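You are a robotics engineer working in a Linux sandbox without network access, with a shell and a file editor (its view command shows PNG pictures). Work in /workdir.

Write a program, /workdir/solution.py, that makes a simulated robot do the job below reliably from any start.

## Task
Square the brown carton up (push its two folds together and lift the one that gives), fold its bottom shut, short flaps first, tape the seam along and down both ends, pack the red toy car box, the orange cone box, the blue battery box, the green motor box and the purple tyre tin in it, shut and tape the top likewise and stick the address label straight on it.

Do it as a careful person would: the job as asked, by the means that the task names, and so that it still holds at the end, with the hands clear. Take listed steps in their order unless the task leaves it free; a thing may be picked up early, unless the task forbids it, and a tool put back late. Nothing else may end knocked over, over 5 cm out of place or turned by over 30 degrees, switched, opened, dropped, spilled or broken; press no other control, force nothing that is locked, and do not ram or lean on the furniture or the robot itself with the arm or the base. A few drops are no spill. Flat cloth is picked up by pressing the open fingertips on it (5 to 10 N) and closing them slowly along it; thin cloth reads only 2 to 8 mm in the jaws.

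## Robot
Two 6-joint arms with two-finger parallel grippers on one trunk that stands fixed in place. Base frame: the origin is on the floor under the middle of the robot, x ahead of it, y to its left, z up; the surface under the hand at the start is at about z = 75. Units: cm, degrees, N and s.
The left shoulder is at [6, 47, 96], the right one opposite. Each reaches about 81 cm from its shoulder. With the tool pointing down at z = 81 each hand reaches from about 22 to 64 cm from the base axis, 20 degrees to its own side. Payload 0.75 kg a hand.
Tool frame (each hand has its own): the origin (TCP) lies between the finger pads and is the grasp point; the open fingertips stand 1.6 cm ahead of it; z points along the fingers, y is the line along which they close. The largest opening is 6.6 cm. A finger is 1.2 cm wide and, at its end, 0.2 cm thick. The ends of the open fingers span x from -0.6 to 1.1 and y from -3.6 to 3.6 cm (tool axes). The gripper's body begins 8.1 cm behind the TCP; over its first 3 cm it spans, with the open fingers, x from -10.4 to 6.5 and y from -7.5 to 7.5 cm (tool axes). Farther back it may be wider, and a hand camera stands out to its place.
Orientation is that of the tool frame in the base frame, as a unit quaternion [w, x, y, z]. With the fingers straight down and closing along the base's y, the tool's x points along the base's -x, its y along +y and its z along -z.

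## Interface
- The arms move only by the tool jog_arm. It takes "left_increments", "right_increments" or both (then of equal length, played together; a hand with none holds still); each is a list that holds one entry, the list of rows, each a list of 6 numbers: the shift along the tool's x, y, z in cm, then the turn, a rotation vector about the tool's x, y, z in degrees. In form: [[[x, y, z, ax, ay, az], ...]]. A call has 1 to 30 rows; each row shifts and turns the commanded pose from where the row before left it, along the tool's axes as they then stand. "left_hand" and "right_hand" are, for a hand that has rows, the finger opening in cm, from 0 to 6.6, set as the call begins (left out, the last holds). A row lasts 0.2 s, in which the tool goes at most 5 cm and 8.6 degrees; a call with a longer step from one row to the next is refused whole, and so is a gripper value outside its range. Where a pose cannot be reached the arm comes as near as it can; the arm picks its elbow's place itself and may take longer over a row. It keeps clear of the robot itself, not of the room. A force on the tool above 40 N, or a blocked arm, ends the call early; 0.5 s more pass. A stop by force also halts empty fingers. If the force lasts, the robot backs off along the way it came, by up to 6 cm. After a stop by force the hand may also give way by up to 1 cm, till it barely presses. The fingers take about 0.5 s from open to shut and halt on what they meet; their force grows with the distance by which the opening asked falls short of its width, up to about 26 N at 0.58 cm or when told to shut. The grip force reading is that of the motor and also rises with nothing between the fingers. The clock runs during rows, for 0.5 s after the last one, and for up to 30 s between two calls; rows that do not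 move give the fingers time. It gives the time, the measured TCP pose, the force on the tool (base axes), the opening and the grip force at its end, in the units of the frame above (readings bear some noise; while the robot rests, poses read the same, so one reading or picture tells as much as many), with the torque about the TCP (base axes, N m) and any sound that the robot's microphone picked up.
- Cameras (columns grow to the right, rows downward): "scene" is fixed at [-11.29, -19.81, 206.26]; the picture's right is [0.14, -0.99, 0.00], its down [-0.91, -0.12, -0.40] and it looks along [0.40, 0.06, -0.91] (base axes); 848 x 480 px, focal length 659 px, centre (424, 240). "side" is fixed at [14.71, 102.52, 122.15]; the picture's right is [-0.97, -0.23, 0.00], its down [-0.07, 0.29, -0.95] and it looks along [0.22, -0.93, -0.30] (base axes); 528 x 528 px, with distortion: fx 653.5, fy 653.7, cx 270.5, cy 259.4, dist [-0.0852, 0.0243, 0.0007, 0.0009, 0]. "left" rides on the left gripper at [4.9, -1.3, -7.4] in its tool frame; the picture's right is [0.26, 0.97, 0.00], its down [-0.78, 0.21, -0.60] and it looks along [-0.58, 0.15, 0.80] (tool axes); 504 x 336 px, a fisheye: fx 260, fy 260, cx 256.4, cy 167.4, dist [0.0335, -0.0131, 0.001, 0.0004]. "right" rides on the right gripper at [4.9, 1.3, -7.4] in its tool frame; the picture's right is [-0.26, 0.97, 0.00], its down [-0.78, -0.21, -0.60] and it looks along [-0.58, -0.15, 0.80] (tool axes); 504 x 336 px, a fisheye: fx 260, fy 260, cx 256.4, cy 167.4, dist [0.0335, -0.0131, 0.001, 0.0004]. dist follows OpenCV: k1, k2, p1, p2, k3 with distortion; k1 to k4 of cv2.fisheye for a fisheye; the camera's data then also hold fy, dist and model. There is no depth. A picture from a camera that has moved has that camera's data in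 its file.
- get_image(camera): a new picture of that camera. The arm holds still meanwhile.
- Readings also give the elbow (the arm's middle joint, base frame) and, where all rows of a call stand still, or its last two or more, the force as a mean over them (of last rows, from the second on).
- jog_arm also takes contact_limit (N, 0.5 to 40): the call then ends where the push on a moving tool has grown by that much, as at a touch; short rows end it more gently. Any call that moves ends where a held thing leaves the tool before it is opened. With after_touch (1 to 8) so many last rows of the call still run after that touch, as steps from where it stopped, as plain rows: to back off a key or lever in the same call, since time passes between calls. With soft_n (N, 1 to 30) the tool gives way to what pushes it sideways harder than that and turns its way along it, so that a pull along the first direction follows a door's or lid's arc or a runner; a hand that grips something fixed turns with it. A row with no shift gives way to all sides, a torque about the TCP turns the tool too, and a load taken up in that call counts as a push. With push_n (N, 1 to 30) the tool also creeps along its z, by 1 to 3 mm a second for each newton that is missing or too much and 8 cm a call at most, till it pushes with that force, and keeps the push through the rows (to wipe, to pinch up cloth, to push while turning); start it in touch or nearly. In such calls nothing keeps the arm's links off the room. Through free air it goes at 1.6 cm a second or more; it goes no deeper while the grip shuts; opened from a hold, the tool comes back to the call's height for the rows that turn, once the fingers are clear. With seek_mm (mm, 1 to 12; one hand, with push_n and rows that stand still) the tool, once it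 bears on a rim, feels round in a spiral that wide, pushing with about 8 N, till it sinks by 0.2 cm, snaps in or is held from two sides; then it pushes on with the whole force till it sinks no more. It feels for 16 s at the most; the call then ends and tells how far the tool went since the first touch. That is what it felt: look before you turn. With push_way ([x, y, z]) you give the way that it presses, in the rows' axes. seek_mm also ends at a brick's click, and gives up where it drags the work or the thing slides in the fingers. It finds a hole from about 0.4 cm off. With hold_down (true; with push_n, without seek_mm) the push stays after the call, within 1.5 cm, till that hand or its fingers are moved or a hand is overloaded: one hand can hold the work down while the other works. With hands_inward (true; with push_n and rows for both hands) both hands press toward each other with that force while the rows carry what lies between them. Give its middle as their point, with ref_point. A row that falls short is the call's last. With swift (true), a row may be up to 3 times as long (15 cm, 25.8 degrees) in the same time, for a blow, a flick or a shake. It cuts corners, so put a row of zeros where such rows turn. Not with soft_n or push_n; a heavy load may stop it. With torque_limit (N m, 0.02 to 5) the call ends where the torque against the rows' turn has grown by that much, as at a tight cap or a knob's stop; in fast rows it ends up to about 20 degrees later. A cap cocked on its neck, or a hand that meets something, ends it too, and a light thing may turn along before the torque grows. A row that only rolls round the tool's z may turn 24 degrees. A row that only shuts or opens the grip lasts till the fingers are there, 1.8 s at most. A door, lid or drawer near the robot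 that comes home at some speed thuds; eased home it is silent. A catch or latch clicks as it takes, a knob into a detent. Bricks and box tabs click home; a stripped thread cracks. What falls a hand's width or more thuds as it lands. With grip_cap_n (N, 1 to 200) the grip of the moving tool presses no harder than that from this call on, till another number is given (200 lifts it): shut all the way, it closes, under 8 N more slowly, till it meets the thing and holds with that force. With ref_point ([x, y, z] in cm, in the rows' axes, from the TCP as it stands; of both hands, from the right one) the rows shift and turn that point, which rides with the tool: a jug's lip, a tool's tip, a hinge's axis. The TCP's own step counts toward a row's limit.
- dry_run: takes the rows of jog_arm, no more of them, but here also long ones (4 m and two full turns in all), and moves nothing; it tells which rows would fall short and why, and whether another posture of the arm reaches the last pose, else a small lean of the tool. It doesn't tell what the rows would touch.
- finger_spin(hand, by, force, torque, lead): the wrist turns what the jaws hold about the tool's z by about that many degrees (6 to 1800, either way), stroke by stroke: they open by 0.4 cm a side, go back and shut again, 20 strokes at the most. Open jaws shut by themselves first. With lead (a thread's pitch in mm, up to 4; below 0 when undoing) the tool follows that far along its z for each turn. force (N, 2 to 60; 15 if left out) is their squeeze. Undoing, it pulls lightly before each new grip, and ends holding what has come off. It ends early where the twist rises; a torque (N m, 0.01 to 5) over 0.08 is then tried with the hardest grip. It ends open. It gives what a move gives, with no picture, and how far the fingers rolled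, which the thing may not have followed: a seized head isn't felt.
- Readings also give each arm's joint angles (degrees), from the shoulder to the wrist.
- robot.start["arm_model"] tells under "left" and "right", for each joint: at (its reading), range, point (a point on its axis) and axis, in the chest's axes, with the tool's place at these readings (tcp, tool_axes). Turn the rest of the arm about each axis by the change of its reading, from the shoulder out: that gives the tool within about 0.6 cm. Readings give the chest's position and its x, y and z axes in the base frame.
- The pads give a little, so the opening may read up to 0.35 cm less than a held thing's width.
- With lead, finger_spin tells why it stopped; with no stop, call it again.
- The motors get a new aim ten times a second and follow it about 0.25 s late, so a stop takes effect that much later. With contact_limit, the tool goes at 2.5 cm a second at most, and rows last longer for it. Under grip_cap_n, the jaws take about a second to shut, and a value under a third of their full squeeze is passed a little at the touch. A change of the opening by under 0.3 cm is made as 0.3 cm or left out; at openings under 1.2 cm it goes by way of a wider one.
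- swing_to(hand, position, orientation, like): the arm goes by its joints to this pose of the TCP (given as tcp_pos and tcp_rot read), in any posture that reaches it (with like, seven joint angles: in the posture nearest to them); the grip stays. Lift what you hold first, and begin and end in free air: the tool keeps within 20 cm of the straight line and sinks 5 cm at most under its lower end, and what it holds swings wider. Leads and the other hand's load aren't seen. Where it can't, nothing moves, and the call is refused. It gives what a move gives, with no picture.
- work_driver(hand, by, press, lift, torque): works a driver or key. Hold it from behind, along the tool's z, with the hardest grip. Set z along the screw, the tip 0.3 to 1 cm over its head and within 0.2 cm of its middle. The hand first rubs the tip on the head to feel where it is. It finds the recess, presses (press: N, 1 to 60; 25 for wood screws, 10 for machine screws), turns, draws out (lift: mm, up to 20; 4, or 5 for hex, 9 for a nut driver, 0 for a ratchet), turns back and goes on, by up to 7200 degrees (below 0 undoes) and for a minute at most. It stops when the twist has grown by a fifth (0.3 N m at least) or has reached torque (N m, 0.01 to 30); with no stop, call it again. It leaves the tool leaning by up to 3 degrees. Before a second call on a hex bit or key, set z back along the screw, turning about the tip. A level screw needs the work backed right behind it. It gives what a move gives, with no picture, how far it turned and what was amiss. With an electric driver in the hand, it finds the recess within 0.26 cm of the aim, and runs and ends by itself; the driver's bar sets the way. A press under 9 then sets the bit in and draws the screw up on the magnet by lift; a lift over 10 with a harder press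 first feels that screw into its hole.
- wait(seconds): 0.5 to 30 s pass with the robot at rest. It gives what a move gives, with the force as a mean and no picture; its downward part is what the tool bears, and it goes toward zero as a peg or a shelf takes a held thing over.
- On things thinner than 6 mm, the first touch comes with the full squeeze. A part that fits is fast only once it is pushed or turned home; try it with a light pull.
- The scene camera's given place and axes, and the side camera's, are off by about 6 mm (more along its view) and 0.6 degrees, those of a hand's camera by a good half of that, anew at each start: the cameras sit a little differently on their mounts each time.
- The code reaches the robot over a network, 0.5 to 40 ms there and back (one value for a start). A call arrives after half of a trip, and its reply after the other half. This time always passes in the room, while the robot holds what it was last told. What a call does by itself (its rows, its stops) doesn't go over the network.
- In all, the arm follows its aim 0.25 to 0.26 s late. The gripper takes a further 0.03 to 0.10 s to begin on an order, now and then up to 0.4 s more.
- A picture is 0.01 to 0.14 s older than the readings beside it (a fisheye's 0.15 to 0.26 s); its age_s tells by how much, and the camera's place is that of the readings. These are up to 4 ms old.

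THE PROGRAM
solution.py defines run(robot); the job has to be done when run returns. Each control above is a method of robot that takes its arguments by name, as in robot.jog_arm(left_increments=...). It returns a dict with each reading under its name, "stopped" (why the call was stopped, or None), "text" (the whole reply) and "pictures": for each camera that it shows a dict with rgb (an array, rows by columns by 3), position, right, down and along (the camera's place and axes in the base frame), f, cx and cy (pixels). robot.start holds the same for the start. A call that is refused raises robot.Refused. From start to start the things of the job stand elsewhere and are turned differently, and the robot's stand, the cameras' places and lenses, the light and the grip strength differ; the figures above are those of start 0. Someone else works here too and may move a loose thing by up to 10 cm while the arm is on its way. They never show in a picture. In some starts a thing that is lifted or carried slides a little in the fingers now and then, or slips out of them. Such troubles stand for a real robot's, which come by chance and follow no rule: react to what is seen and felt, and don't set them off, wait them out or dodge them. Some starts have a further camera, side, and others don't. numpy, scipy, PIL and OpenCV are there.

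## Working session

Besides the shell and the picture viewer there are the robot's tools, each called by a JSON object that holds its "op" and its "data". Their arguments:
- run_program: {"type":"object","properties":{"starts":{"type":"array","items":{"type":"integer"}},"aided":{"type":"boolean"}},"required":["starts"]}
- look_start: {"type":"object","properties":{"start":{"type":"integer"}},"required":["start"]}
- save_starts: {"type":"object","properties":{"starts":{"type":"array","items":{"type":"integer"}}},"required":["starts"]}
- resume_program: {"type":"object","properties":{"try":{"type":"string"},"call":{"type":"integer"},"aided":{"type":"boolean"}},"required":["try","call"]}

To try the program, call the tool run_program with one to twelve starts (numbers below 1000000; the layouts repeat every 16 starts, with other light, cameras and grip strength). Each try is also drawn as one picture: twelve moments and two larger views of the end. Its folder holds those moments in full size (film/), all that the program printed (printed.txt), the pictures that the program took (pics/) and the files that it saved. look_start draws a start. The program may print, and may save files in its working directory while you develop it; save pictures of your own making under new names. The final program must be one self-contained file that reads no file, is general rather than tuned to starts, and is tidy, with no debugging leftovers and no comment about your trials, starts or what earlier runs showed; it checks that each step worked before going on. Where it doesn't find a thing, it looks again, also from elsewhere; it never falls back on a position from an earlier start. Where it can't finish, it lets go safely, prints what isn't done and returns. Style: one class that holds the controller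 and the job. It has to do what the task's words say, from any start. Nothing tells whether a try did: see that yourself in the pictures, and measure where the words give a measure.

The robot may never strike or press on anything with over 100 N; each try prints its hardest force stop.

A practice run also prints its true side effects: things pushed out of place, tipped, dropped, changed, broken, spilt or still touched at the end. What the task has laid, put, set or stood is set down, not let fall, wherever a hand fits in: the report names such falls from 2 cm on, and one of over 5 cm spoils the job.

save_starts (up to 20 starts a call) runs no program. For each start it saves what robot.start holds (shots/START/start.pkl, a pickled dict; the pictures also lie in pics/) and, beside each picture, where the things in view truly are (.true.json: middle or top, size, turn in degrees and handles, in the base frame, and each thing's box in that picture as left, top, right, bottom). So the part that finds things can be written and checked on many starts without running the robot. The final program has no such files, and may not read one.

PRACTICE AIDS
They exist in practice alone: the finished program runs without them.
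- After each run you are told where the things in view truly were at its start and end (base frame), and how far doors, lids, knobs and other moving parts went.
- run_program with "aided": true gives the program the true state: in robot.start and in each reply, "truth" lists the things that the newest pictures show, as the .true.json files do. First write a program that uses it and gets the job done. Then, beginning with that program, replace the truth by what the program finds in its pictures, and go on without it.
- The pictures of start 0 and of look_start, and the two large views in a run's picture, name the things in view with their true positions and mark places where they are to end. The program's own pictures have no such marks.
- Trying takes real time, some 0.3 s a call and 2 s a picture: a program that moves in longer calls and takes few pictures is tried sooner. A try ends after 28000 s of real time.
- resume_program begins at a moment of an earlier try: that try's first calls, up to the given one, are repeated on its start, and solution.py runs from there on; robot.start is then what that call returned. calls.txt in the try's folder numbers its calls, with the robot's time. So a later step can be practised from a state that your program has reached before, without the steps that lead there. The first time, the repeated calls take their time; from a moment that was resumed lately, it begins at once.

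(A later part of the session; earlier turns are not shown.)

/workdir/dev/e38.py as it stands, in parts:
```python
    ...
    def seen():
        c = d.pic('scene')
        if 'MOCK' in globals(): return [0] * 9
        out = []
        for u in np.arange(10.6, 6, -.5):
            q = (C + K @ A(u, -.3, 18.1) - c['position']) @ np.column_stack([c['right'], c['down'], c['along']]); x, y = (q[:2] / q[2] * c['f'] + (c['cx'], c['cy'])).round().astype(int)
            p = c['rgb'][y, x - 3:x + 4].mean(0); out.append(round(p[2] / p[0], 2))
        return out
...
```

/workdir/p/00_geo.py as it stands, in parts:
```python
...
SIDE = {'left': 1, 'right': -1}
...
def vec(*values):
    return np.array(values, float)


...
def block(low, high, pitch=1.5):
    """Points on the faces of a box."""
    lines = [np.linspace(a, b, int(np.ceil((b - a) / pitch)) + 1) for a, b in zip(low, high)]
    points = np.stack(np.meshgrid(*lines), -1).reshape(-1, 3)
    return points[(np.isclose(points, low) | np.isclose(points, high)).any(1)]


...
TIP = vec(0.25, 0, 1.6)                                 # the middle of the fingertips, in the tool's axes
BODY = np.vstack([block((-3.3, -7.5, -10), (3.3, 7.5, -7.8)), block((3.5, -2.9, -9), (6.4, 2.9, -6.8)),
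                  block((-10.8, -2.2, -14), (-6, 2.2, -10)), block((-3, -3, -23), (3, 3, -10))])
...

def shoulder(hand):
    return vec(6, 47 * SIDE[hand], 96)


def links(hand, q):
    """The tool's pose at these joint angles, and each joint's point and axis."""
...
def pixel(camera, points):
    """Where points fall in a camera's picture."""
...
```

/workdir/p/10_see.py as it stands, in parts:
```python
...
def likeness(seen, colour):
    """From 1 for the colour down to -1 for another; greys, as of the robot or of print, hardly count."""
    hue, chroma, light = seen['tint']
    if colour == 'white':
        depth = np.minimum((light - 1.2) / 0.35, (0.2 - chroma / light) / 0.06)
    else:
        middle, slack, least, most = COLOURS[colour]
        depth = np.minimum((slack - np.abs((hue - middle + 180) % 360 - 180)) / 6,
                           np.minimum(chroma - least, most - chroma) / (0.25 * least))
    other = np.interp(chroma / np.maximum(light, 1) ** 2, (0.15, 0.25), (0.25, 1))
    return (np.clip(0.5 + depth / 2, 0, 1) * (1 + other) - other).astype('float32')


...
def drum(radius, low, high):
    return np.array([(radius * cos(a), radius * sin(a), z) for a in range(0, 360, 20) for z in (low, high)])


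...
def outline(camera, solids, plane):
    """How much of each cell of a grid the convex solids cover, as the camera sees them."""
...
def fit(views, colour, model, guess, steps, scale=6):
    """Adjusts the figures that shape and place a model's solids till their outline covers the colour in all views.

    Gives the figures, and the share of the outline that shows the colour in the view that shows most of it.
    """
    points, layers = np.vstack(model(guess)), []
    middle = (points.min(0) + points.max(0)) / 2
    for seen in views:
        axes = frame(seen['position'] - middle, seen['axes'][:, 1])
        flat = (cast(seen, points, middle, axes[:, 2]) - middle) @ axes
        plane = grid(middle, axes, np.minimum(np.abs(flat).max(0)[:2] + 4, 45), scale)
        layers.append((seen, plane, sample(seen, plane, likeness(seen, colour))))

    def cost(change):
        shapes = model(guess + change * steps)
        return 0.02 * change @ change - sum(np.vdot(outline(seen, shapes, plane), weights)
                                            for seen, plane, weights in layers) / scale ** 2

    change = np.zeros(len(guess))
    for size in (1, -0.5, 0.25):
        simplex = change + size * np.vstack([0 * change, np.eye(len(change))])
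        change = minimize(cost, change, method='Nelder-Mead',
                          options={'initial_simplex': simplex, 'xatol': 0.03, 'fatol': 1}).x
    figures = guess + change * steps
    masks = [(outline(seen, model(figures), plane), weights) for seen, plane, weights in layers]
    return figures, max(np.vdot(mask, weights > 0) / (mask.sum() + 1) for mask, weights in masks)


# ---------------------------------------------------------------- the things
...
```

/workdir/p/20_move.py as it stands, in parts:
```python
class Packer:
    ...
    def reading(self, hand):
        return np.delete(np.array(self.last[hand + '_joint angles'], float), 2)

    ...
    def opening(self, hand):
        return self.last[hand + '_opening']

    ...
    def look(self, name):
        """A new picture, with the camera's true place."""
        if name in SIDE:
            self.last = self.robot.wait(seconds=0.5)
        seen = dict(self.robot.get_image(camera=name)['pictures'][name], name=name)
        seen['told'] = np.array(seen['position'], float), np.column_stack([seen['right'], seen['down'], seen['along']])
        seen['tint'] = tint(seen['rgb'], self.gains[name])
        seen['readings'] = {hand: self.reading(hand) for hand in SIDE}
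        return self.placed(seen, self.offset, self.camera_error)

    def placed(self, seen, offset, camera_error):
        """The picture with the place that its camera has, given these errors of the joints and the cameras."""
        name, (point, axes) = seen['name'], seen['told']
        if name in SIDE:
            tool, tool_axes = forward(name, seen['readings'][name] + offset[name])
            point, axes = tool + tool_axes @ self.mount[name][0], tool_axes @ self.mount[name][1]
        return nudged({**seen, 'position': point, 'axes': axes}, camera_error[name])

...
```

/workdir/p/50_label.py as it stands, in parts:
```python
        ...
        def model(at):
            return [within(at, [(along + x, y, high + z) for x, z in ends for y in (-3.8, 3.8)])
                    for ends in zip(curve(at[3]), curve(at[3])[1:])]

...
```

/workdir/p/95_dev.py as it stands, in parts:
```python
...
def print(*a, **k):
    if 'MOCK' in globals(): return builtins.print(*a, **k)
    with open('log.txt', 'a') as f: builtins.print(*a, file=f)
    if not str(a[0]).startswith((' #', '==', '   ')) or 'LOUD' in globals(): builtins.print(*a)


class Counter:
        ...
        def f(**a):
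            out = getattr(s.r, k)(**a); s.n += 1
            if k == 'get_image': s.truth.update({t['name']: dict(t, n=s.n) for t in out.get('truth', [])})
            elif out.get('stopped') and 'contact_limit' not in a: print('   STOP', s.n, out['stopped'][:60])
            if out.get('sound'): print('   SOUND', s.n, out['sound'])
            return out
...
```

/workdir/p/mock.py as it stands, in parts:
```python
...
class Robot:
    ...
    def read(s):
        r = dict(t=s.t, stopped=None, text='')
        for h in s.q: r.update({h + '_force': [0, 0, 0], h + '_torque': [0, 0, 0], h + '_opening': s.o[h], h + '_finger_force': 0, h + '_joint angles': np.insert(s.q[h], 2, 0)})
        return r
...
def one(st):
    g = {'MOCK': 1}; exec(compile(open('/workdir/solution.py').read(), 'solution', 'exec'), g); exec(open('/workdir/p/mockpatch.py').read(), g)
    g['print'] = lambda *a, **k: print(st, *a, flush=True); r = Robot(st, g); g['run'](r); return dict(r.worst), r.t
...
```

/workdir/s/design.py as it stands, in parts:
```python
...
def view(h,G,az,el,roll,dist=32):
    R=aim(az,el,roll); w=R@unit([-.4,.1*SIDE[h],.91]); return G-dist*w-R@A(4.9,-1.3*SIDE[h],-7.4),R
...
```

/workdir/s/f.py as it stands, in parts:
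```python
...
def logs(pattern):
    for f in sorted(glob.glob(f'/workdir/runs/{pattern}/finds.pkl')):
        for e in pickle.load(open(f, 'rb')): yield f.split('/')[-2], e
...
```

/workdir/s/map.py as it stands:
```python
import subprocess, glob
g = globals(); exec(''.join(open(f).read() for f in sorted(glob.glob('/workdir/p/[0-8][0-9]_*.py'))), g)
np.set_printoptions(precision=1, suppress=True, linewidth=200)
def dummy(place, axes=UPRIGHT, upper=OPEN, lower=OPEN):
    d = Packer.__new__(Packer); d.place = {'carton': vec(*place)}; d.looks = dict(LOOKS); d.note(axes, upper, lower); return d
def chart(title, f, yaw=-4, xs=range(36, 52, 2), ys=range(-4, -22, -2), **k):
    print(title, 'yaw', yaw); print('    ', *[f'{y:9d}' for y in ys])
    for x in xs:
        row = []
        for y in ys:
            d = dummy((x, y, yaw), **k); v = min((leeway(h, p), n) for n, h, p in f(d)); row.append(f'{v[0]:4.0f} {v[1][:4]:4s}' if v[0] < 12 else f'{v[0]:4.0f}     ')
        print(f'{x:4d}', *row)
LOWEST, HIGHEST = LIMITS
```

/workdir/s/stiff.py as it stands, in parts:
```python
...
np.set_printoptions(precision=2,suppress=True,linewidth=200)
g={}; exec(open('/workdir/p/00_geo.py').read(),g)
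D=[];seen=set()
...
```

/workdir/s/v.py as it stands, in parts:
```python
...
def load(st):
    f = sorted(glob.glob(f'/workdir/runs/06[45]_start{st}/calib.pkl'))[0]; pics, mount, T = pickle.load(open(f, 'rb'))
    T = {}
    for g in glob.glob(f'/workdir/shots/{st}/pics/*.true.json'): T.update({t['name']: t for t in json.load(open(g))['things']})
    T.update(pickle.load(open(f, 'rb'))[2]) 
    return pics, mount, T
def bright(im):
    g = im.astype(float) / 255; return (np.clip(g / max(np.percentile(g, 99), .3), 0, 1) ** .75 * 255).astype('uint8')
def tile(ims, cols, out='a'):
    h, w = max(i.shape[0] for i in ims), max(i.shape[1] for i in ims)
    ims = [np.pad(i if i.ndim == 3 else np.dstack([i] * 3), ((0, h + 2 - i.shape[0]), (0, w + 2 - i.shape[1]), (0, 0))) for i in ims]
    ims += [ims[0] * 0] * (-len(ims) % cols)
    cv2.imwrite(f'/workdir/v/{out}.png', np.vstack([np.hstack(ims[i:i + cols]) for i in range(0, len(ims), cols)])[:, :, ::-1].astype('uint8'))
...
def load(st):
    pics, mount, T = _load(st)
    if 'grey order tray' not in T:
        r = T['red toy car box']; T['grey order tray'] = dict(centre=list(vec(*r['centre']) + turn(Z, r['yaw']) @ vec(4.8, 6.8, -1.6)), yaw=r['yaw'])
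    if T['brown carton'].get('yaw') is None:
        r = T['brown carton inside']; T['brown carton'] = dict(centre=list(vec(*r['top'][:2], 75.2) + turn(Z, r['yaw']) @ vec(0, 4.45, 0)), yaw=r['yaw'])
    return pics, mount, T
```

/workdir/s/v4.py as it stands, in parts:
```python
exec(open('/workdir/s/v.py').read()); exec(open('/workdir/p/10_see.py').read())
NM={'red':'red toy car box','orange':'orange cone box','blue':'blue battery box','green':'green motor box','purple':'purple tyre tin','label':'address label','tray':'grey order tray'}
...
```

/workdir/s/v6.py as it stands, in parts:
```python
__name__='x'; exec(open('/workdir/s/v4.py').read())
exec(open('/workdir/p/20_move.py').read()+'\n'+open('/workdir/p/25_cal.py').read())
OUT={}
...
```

View /workdir/v/a.png

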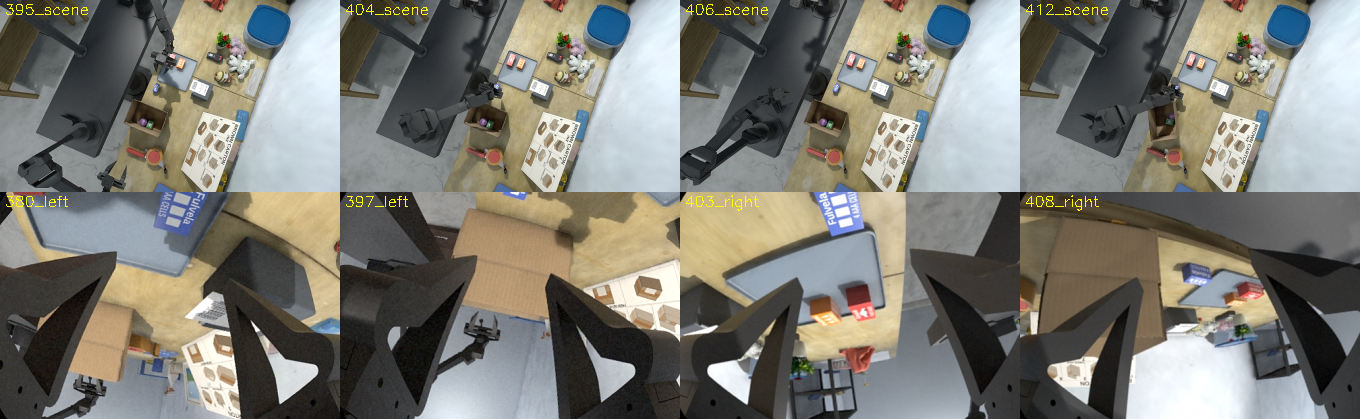

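{"op": "save_starts", "data": {"starts": [16,17,18,19,20,21,22,23,24,25,26,27,28,29,30,31,32,33,34,35]}}

```text
shots/16: start.pkl, pics/000_scene.true.json, pics/000_right.true.json, pics/000_left.true.json, pics/000_side.true.json
shots/17: start.pkl, pics/000_scene.true.json, pics/000_right.true.json, pics/000_left.true.json, pics/000_side.true.json
shots/18: start.pkl, pics/000_scene.true.json, pics/000_right.true.json, pics/000_left.true.json, pics/000_side.true.json
shots/19: start.pkl, pics/000_scene.true.json, pics/000_right.true.json, pics/000_left.true.json, pics/000_side.true.json
shots/20: start.pkl, pics/000_scene.true.json, pics/000_right.true.json, pics/000_left.true.json, pics/000_side.true.json
shots/21: start.pkl, pics/000_scene.true.json, pics/000_right.true.json, pics/000_left.true.json, pics/000_side.true.json
shots/22: start.pkl, pics/000_scene.true.json, pics/000_right.true.json, pics/000_left.true.json, pics/000_side.true.json
shots/23: start.pkl, pics/000_scene.true.json, pics/000_right.true.json, pics/000_left.true.json, pics/000_side.true.json
shots/24: start.pkl, pics/000_scene.true.json, pics/000_right.true.json, pics/000_left.true.json, pics/000_side.true.json
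shots/25: start.pkl, pics/000_scene.true.json, pics/000_right.true.json, pics/000_left.true.json, pics/000_side.true.json
shots/26: start.pkl, pics/000_scene.true.json, pics/000_right.true.json, pics/000_left.true.json, pics/000_side.true.json
shots/27: start.pkl, pics/000_scene.true.json, pics/000_right.true.json, pics/000_left.true.json, pics/000_side.true.json
shots/28: start.pkl, pics/000_scene.true.json, pics/000_right.true.json, pics/000_left.true.json, pics/000_side.true.json
shots/29: start.pkl, pics/000_scene.true.json, pics/000_right.true.json, pics/000_left.true.json, pics/000_side.true.json
shots/30: start.pkl, pics/000_scene.true.json, pics/000_right.true.json, pics/000_left.true.json, pics/000_side.true.json
shots/31: start.pkl, pics/000_scene.true.json, pics/000_right.true.json, pics/000_left.true.json, pics/000_side.true.json
shots/32: start.pkl, pics/000_scene.true.json, pics/000_right.true.json, pics/000_left.true.json, pics/000_side.true.json
shots/33: start.pkl, pics/000_scene.true.json, pics/000_right.true.json, pics/000_left.true.json, pics/000_side.true.json
shots/34: start.pkl, pics/000_scene.true.json, pics/000_right.true.json, pics/000_left.true.json, pics/000_side.true.json
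shots/35: start.pkl, pics/000_scene.true.json, pics/000_right.true.json, pics/000_left.true.json, pics/000_side.true.json
```

```bash
cd /workdir && python - <<'E'
import pickle,numpy as np,glob,json
np.set_printoptions(precision=1,suppress=True,linewidth=200)
for s in range(36):
    st=pickle.load(open(f'shots/{s}/start.pkl','rb')); p=st['pictures']['scene']
    T={t['name']:t for f in glob.glob(f'shots/{s}/pics/*.true.json') for t in json.load(open(f))}
    sd=st['pictures'].get('side')
    print(s,np.array(p['position']),p['rgb'].shape[:2],round(p['f']),p.get('model',''),'| side',np.array(sd['position']) if sd else None,'|',T.get('brown carton',{}).get('centre'),T.get('grey order tray',{}).get('centre'))
E
```

```text
Traceback (most recent call last):
  File "<stdin>", line 5, in <module>
TypeError: string indices must be integers, not 'str'
```

```bash
cd /workdir && python - <<'E'
import pickle,numpy as np,glob,json
np.set_printoptions(precision=0,suppress=True,linewidth=200)
for s in sorted(range(36),key=lambda s:(s%16,s)):
    st=pickle.load(open(f'shots/{s}/start.pkl','rb')); p=st['pictures']['scene']
    T={t['name']:t for f in glob.glob(f'shots/{s}/pics/*.true.json') for t in json.load(open(f))['things']}
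    sd=st['pictures'].get('side')
    print(s,np.array(p['position']),p['rgb'].shape[:2],round(p['f']),p.get('model',''),'|',np.array(sd['position']) if sd else None,'|',T.get('brown carton',{}).get('centre'))
E
```

```text
0 [-11. -20. 206.] (480, 848) 659  | [ 15. 103. 122.] | [42.5, -19.2, 75.2]
16 [  7. -54. 206.] (480, 848) 659  | [  9. -98. 106.] | [42.5, -19.2, 75.2]
32 [ 57.  -2. 179.] (480, 848) 636  | [   1. -129.  125.] | [42.5, -19.2, 75.2]
1 [ 64.   0. 177.] (480, 848) 509  | [ 11. -79. 113.] | [43.8, -6.8, 75.2]
17 [ 29. -12. 178.] (480, 848) 659  | [  17. -109.  142.] | [43.8, -6.8, 75.2]
33 [ 27.  11. 178.] (480, 848) 444  | [ 32. -86. 105.] | [43.8, -6.8, 75.2]
2 [ 36. -10. 182.] (480, 848) 463  | [ 25. -84. 121.] | [37.9, -3.6, 75.2]
18 [  7.  -0. 182.] (480, 848) 624  | [  2.  90. 112.] | [37.9, -3.6, 75.2]
34 [  1. -14. 176.] (480, 848) 659  | [-26. -59. 129.] | [37.9, -3.6, 75.2]
3 [-12. -10. 205.] (480, 848) 659  | [ 21. -85. 119.] | [38.3, -6.0, 75.2]
19 [ 55. -19. 177.] (480, 848) 410  | [ 12.  80. 107.] | [38.3, -6.0, 75.2]
35 [  7. -10. 212.] (480, 848) 659  | [  7. -84. 107.] | [38.3, -6.0, 75.2]
4 [ 13.   7. 182.] (480, 848) 521  | [  -1. -117.  129.] | [38.5, -1.5, 75.2]
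20 [ -3.  15. 214.] (480, 848) 659  | [  1.  84. 112.] | [38.5, -1.5, 75.2]
5 [ 50. -14. 183.] (480, 848) 378  | [   4. -124.  126.] | [46.0, -13.6, 75.2]
21 [ 15. -19. 215.] (480, 848) 659  | [   7. -128.  113.] | [46.0, -13.6, 75.2]
6 [  3.  -1. 175.] (480, 848) 626  | [ 13.  78. 113.] | [43.0, -10.9, 75.2]
22 [  0.  -4. 174.] (480, 848) 659  | [  6.  75. 114.] | [43.1, -10.8, 75.2]
7 [ 12.  25. 173.] (480, 848) 451  | [ 21. -82. 106.] | [43.2, -3.4, 75.2]
23 [ 18.  22. 177.] (480, 848) 458  | [ 15. -80. 108.] | [43.2, -3.4, 75.2]
8 [-13. -18. 207.] (480, 848) 659  | [  9. -80. 124.] | [37.6, -4.0, 75.2]
24 [ -5.  -5. 212.] (480, 848) 659  | [  1.  81. 117.] | [37.6, -4.0, 75.2]
9 [ 27. -20. 176.] (480, 848) 644  | [  5.  72. 114.] | [50.8, -7.2, 75.2]
25 [ 29.   9. 177.] (480, 848) 438  | [ 20. -82. 121.] | [50.8, -7.2, 75.2]
10 [ 24. -25. 182.] (480, 848) 641  | [ 11. -93. 117.] | None
26 [ 23.  -6. 184.] (480, 848) 565  | [ 24. -99. 107.] | None
11 [ 17.   1. 179.] (480, 848) 575  | [ 27. -80. 120.] | [41.1, -3.0, 75.2]
27 [  9.  24. 174.] (480, 848) 476  | [ 13. -80. 115.] | [41.1, -3.0, 75.2]
12 [ 28. -17. 176.] (480, 848) 652  | [ -2. -71. 122.] | None
28 [  6.   9. 227.] (480, 848) 659  | [ -1. 108. 121.] | [51.6, -11.4, 75.2]
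13 [ 26.   8. 178.] (480, 848) 428  | [ 14. -81. 128.] | [40.5, -11.4, 75.2]
29 [ 59.   3. 177.] (480, 848) 564  | [ 12.  76. 114.] | [40.5, -11.5, 75.2]
14 [  7.  -4. 210.] (480, 848) 659  | [-23.  52. 120.] | [41.3, -11.4, 75.2]
30 [ 21. -31. 173.] (480, 848) 538  | [ 18. -85. 115.] | [41.3, -11.4, 75.2]
15 [ 26. -42. 176.] (480, 848) 506  | [ 24.  69. 112.] | [43.4, -22.5, 75.2]
31 [ 21. -32. 177.] (480, 848) 564  | [-20.  48. 116.] | [43.4, -22.5, 75.2]
```

```bash
cd /workdir && cat > s/j.py <<'E'
exec(open('/workdir/s/f.py').read())
import sys
last={}
for run,e in logs(sys.argv[1]):
    T=e[-1]
    for n,t in T.items():
        if n.split()[-1] in ('box','tin','gun','tray','feeder','leaflet') :
            k=(run,n); c=np.array(t['centre'])
            if k in last and np.linalg.norm(c-last[k][0])>float(sys.argv[2]) and abs(c[2]-last[k][0][2])<.3 and abs(c[2]-last[k][2])<.1: print(run,n,last[k][0],'->',c,t.get('yaw'),'between',last[k][1],t['n'],e[1] if e[0]=='say' else e[0])
            last[k]=(c,t['n'],last[k][2] if k in last else c[2])
E
python s/j.py '08[27]*' 0.3; python s/j.py '07[3-9]*' 0.3; grep -h "taken\|carried\|wedge \|felt\|== lock\|== square" runs/087*/log.txt | cut -c1-60 | awk '{print $2,$3}' | sort | uniq -c | sort -k2 | tr '\n' ';' | tr -s ' '
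```

```text
087_start0 orange cone box [40.1 14.7 77. ] -> [41.6 17.3 77. ] -92.0 between 83 91 carton
087_start2 red toy car box [27.7 29.3 77.2] -> [27.9 28.8 77.2] -90.0 between 52 65 at folds
087_start2 orange cone box [35.1 29.7 77. ] -> [35.3 29.3 77. ] -90.0 between 52 65 at folds
087_start2 blue battery box [42.  26.5 77.2] -> [42.2 26.1 77.2] -90.0 between 52 65 at folds
087_start2 green motor box [36.1 18.5 76.9] -> [36.4 18.1 76.9] -90.0 between 52 65 at folds
087_start2 purple tyre tin [28.1 18.1 77.2] -> [28.4 17.6 77.2] -90.0 between 52 65 at folds
087_start2 red toy car box [27.9 28.8 77.2] -> [27.8 29.1 77.2] -90.0 between 65 70 tape gun
087_start2 orange cone box [35.3 29.3 77. ] -> [35.2 29.6 77. ] -90.0 between 65 70 tape gun
087_start2 blue battery box [42.2 26.1 77.2] -> [42.1 26.5 77.2] -90.0 between 65 70 tape gun
087_start2 green motor box [36.4 18.1 76.9] -> [36.2 18.4 76.9] -90.0 between 65 70 tape gun
087_start2 purple tyre tin [28.4 17.6 77.2] -> [28.3 17.9 77.2] -90.0 between 65 70 tape gun
087_start2 red toy car box [27.8 29.1 77.2] -> [27.9 28.8 77.2] -89.0 between 78 90 at folds
087_start2 orange cone box [35.2 29.6 77. ] -> [35.3 29.3 77. ] -89.0 between 78 90 at folds
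087_start2 green motor box [36.2 18.4 76.9] -> [36.5 18.2 76.9] -89.0 between 78 90 at folds
087_start2 purple tyre tin [28.3 17.9 77.2] -> [28.6 17.6 77.2] -89.0 between 78 90 at folds
087_start2 grey order tray [34.6 24.4 75.6] -> [34.8 24.1 75.6] -89.0 between 78 90 at folds
087_start2 purple tyre tin [28.7 17.7 77.2] -> [29.  17.6 77.2] -88.0 between 338 342 gripped
087_start3 blue battery box [47.  21.5 77.2] -> [47.7 21.7 77.2] -81.0 between 280 285 green box
087_start3 purple tyre tin [33.1 13.1 77.2] -> [32.8 13.2 77.2] -91.0 between 280 285 green box
087_start7 green motor box [44.9 24.1 76.9] -> [44.7 23.8 76.9] -12.0 between 270 274 gripped
074_start12 purple tyre tin [43.1 13.1 77.2] -> [46.1 12.4 77.2] -91.0 between 52 87 carton
 1 carried 0.0; 2 carried 0.22; 1 carried 0.23; 2 carried 0.24; 1 carried 0.25; 5 carried 0.26; 1 carried 0.27; 1 felt -0.47; 1 felt -0.59; 1 felt -0.64; 1 felt -0.65; 1 felt -0.68; 1 felt -0.76; 1 felt -0.91; 1 lock_square #109; 1 lock_square #114; 3 lock_square #86; 1 lock_square #87; 1 lock_square #88; 1 lock_square #91; 1 square_up #101; 1 square_up #73; 3 square_up #74; 1 square_up #75; 1 square_up #79; 1 square_up #96; 1 taken 0.0; 1 taken 0.22; 1 taken 0.23; 2 taken 0.24; 1 taken 0.25; 5 taken 0.26; 1 taken 0.27; 1 taken 0.29; 1 wedge l[-0.1; 2 wedge l[-0.2; 3 wedge l[-0.3; 1 wedge l[-0.4;
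```

```bash
cd /workdir && s/l 087_start2 500 | head -22; dev/m -r 087_start2 4 340 scene/3:11/200,60,640,420
```

```text
== get_bearings #40 t=82
 #44 found tape gun [45.4 -37.2 6.2] 0.1 
 #44 found carton [39.6 -11.3 9.2] 0.1 C[37.9, -3.6, 75.2] -80.0 t0 rw=2
 #52 found tape gun [45.5 -37.2 6.1] 0.1 
 #52 found carton [42.5 -8.7 -0.4] 4.0 C[42.1, -1.0, 75.2] -90.0 t0 rw=2
 #64 at folds {'left': 0.49, 'right': 0.09} 2.9 35.47 l[0.3 -0.1 0.3] r[0.6 -0.1 0.4] C[42.4, -0.3, 75.2] -91.0 t0 lw=2 rw=2 
 #70 found tape gun [45.4 -37.2 6.2] 0.0 
 #70 found carton [42.5 -8.2 -2.1] 0.5 C[42.4, -0.4, 75.2] -91.0 t0 lw=2 rw=2
 #78 found tape gun [45.4 -37.2 6.2] 0.0 
 #78 found carton [42.2 -8.7 -0.] 0.7 C[41.7, -1.0, 75.2] -89.0 t0 lw=2
 #89 at folds {'left': 0.49, 'right': 0.01} 1.08 37.03 l[0.4 0.1 0.3] r[0.7 -0.9 0.3] C[42.1, 0.1, 75.2] -90.0 t0 lw=2 rw=2 
 #91 pushed -0.0 l[0.5 1. 0.2] r[0.8 -2.4 -0.8] C[42.2, 0.1, 75.9] -90.0 t4 lw=2 rw=2 
 #93 pushed -1.64 l[0.7 0.9 0.4] r[1.1 -1.7 0.5] C[42.4, 0.0, 75.2] -90.0 t0 lw=36 rw=36 
 #95 arc l[0.7 0.9 0.3] r[1.2 -0.8 1.7] C[42.5, 0.0, 75.2] -90.0 t0 lt=4 lw=62 rw=62 
 #97 arc l[0.4 0.6 -0.1] r[0.9 -0.2 1.5] C[42.3, -0.3, 75.2] -91.0 t0 lt=5 lw=93 rw=93 
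 #100 held l[0.2 0.2 0.1] r[0 0.3 -0.2] C[42.3, -0.5, 75.2] -91.0 t0 lw=95 rw=95 
== square_up #101 t=175
 #104 flap l[-0.1 -0.1 -0.2] r[0.7 -0.1 -0.1] C[43.4, -0.9, 75.2] -97.0 t0 bb=-3 lb=73 lw=93 rw=93 
 #114 found carton [43.7 -1.4 -7.3] 2.0 C[43.3, 0.0, 75.3] -97.0 t1 lb=39 lw=84 rw=84
 #114 square [43.7 -1. -7.3 84.3] l[0 0.1 0.1] r[-0.3 0.1 -0.2] 
== lock_square #114 t=202
 #118 taken 0.27 l[0.1 0.1 0.2] r[0. 0.2 0.1] C[43.3, 0.0, 75.2] -97.0 t1 bb=1 fb=-2 lb=39 lw=84 rw=84 
/workdir/runs/087_start2 8 (556, 1360, 3)
```

View /workdir/v/a.png

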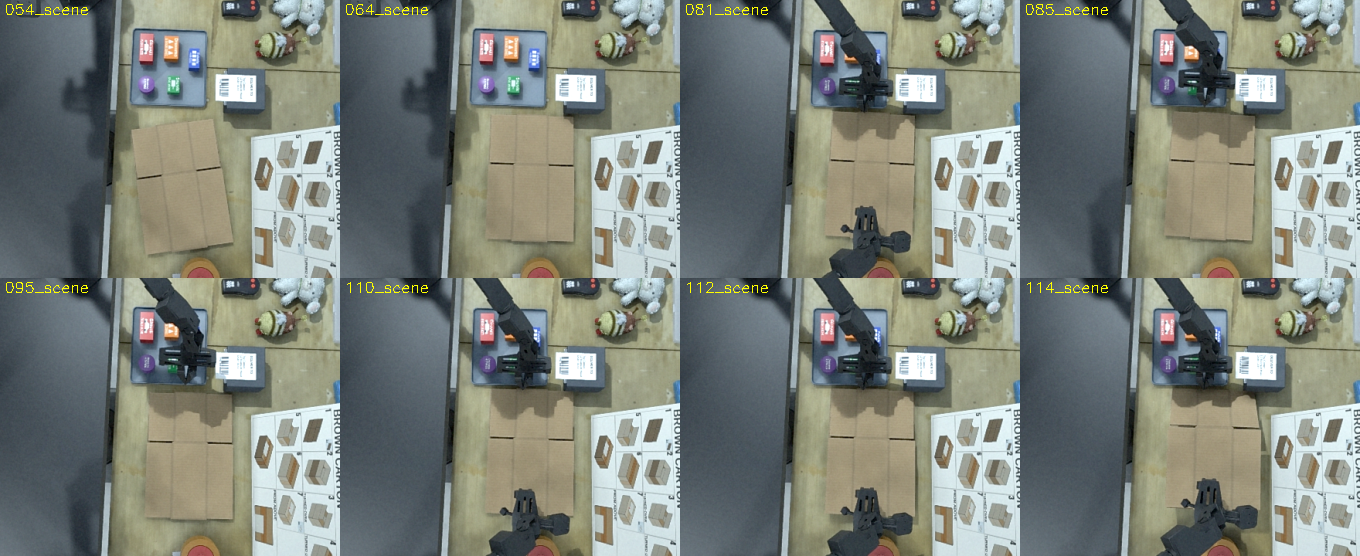

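```bash
cd /workdir && cp -r p p_087 && python - <<'E'
def sub(path, *pairs):
    s=open('/workdir/p/'+path).read()
    for a,b in pairs:
        assert s.count(a)==1,(path,a,s.count(a)); s=s.replace(a,b)
    open('/workdir/p/'+path,'w').write(s)
open('/workdir/s/sub.py','w').write('''def sub(path, *pairs):
    s=open('/workdir/p/'+path).read()
    for a,b in pairs:
        assert s.count(a)==1,(path,a,s.count(a)); s=s.replace(a,b)
    open('/workdir/p/'+path,'w').write(s)
def between(path, a, b, new):
    s=open('/workdir/p/'+path).read(); i=s.index(a); j=s.index(b,i) if b else len(s)
    open('/workdir/p/'+path,'w').write(s[:i]+new+s[j:])
''')
exec(open('/workdir/s/sub.py').read())
between('00_geo.py',"BODY = np.vstack(","def shoulder",'''BODY = [block((-3.3, -7.5, -10), (3.3, 7.5, -7.8)), block((3.5, -2.9, -9), (6.4, 2.9, -6.8)),
        block((-10.8, -2.2, -14), (-6, 2.2, -10)), block((-3, -3, -23), (3, 3, -10))]


def hand_parts(pose, opening):
    """Points on each of the fingers, the gripper's rail, its camera, its motor and the wrist."""
    fingers = [[(0.25 + x * (0.85 + 0.3 * back), y * (opening / 2 + outer * (0.2 + 0.42 * back)), 1.6 - back)
                for back in range(9) for x in (-1, 0, 1) for outer in (0, 1)] for y in (-1, 1)]
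    return [part @ pose[1].T + pose[0] for part in fingers + BODY]


def hand_points(pose, opening=6.6):
    return np.vstack(hand_parts(pose, opening))


''')
sub('10_see.py',
("    return (np.clip(0.5 + depth / 2, 0, 1) * (1 + other) - other).astype('float32')\n",
"""    return ((np.clip(0.5 + depth / 2, 0, 1) * (1 + other) - other) * seen['clear']).astype('float32')


def unhidden(seen, solids):
    \"\"\"1 for the pixels that none of the convex solids covers, else 0.\"\"\"
    mask = np.ones(seen['rgb'].shape[:2], 'uint8')
    for points in solids:
        cv2.fillConvexPoly(mask, cv2.convexHull(np.round(pixel(seen, points)).astype('int32')), 0)
    return mask
"""),
("    Gives the figures, and the share of the outline that shows the colour in the view that shows most of it.",
 "    Gives the figures, a score in square cm, and the share of the outline that shows the colour in the best view."),
("""    masks = [(outline(seen, model(figures), plane), weights) for seen, plane, weights in layers]
    return figures, max(np.vdot(mask, weights > 0) / (mask.sum() + 1) for mask, weights in masks)
""","""    masks = [(outline(seen, model(figures), plane), weights) for seen, plane, weights in layers]
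    return figures, -cost(change), max(np.vdot(mask, weights > 0) / (max(np.vdot(mask, weights != 0), mask.sum() / 2) + 1)
                                       for mask, weights in masks)
"""))
sub('20_move.py',
("""        return self.placed(seen, self.offset, self.camera_error)
""","""        seen = self.placed(seen, self.offset, self.camera_error)
        parts = []
        for hand in SIDE:
            pose, joints, _ = links(hand, self.reading(hand) + self.offset[hand])
            if name == hand:
                parts += hand_parts(pose, self.opening(hand))[:2]
            elif name == 'scene':
                ball = drum(4, -3, 3)
                parts += hand_parts(pose, self.opening(hand)) + [np.vstack([joints[i] + ball, joints[i + 1] + ball]) for i in (1, 2)]
        return {**seen, 'clear': unhidden(seen, parts)}
"""))
E
cat > s/g9.py <<'E'
exec(open('/workdir/s/f.py').read())
def addmask(seen, offset, opening):
    parts=[]
    for hand in SIDE:
        pose,joints,_=links(hand,seen['readings'][hand]+offset[hand])
        if seen['name']==hand: parts+=hand_parts(pose,opening[hand])[:2]
        elif seen['name']=='scene':
            ball=drum(4,-3,3); parts+=hand_parts(pose,opening[hand])+[np.vstack([joints[i]+ball,joints[i+1]+ball]) for i in (1,2)]
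    seen['clear']=unhidden(seen,parts); return seen
if __name__=='__main__':
    ims=[]
    for run,which in (('087_start2','over'),('087_start7','closed'),('087_start1','clasped')):
        off=pickle.load(open(sorted(glob.glob(f'/workdir/runs/{run}/state_*.pkl'))[0],'rb'))['offset']
        es=[e for r,e in logs(run)]
        v=[e for e in es if e[0]=='say' and e[1]==which][-1][2]; vs=[v]
        if which=='over': vs+=[e for e in es if e[0]=='carton'][-1][3][1:2]
        if which=='closed': vs+=[e for e in es if e[0]=='carton' and len(e[3])>1][3][3][2:]+[e for e in es if e[0]=='carton' and len(e[3])>1][3][3][1:2]
        for i,v in enumerate(vs):
            addmask(v,off,dict(left=0 if which=='closed' else 6.6,right=0 if i==0 else 6.6)); im=bright(v['rgb']).copy()
            cs,_=cv2.findContours(1-v['clear'],cv2.RETR_LIST,cv2.CHAIN_APPROX_NONE); cv2.drawContours(im,cs,-1,(0,255,255),1)
            if v['name']=='scene':
                c=pixel(v,vec(35,-10,90)).astype(int); x=int(np.clip(c[0]-230,0,848-460)); y=int(np.clip(c[1]-150,0,180)); im=im[y:y+300,x:x+460]
            else: im=cv2.resize(im,(450,300))
            ims.append(im)
    tile(ims,3)
E
python s/g9.py
```

```text
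(no output)
```

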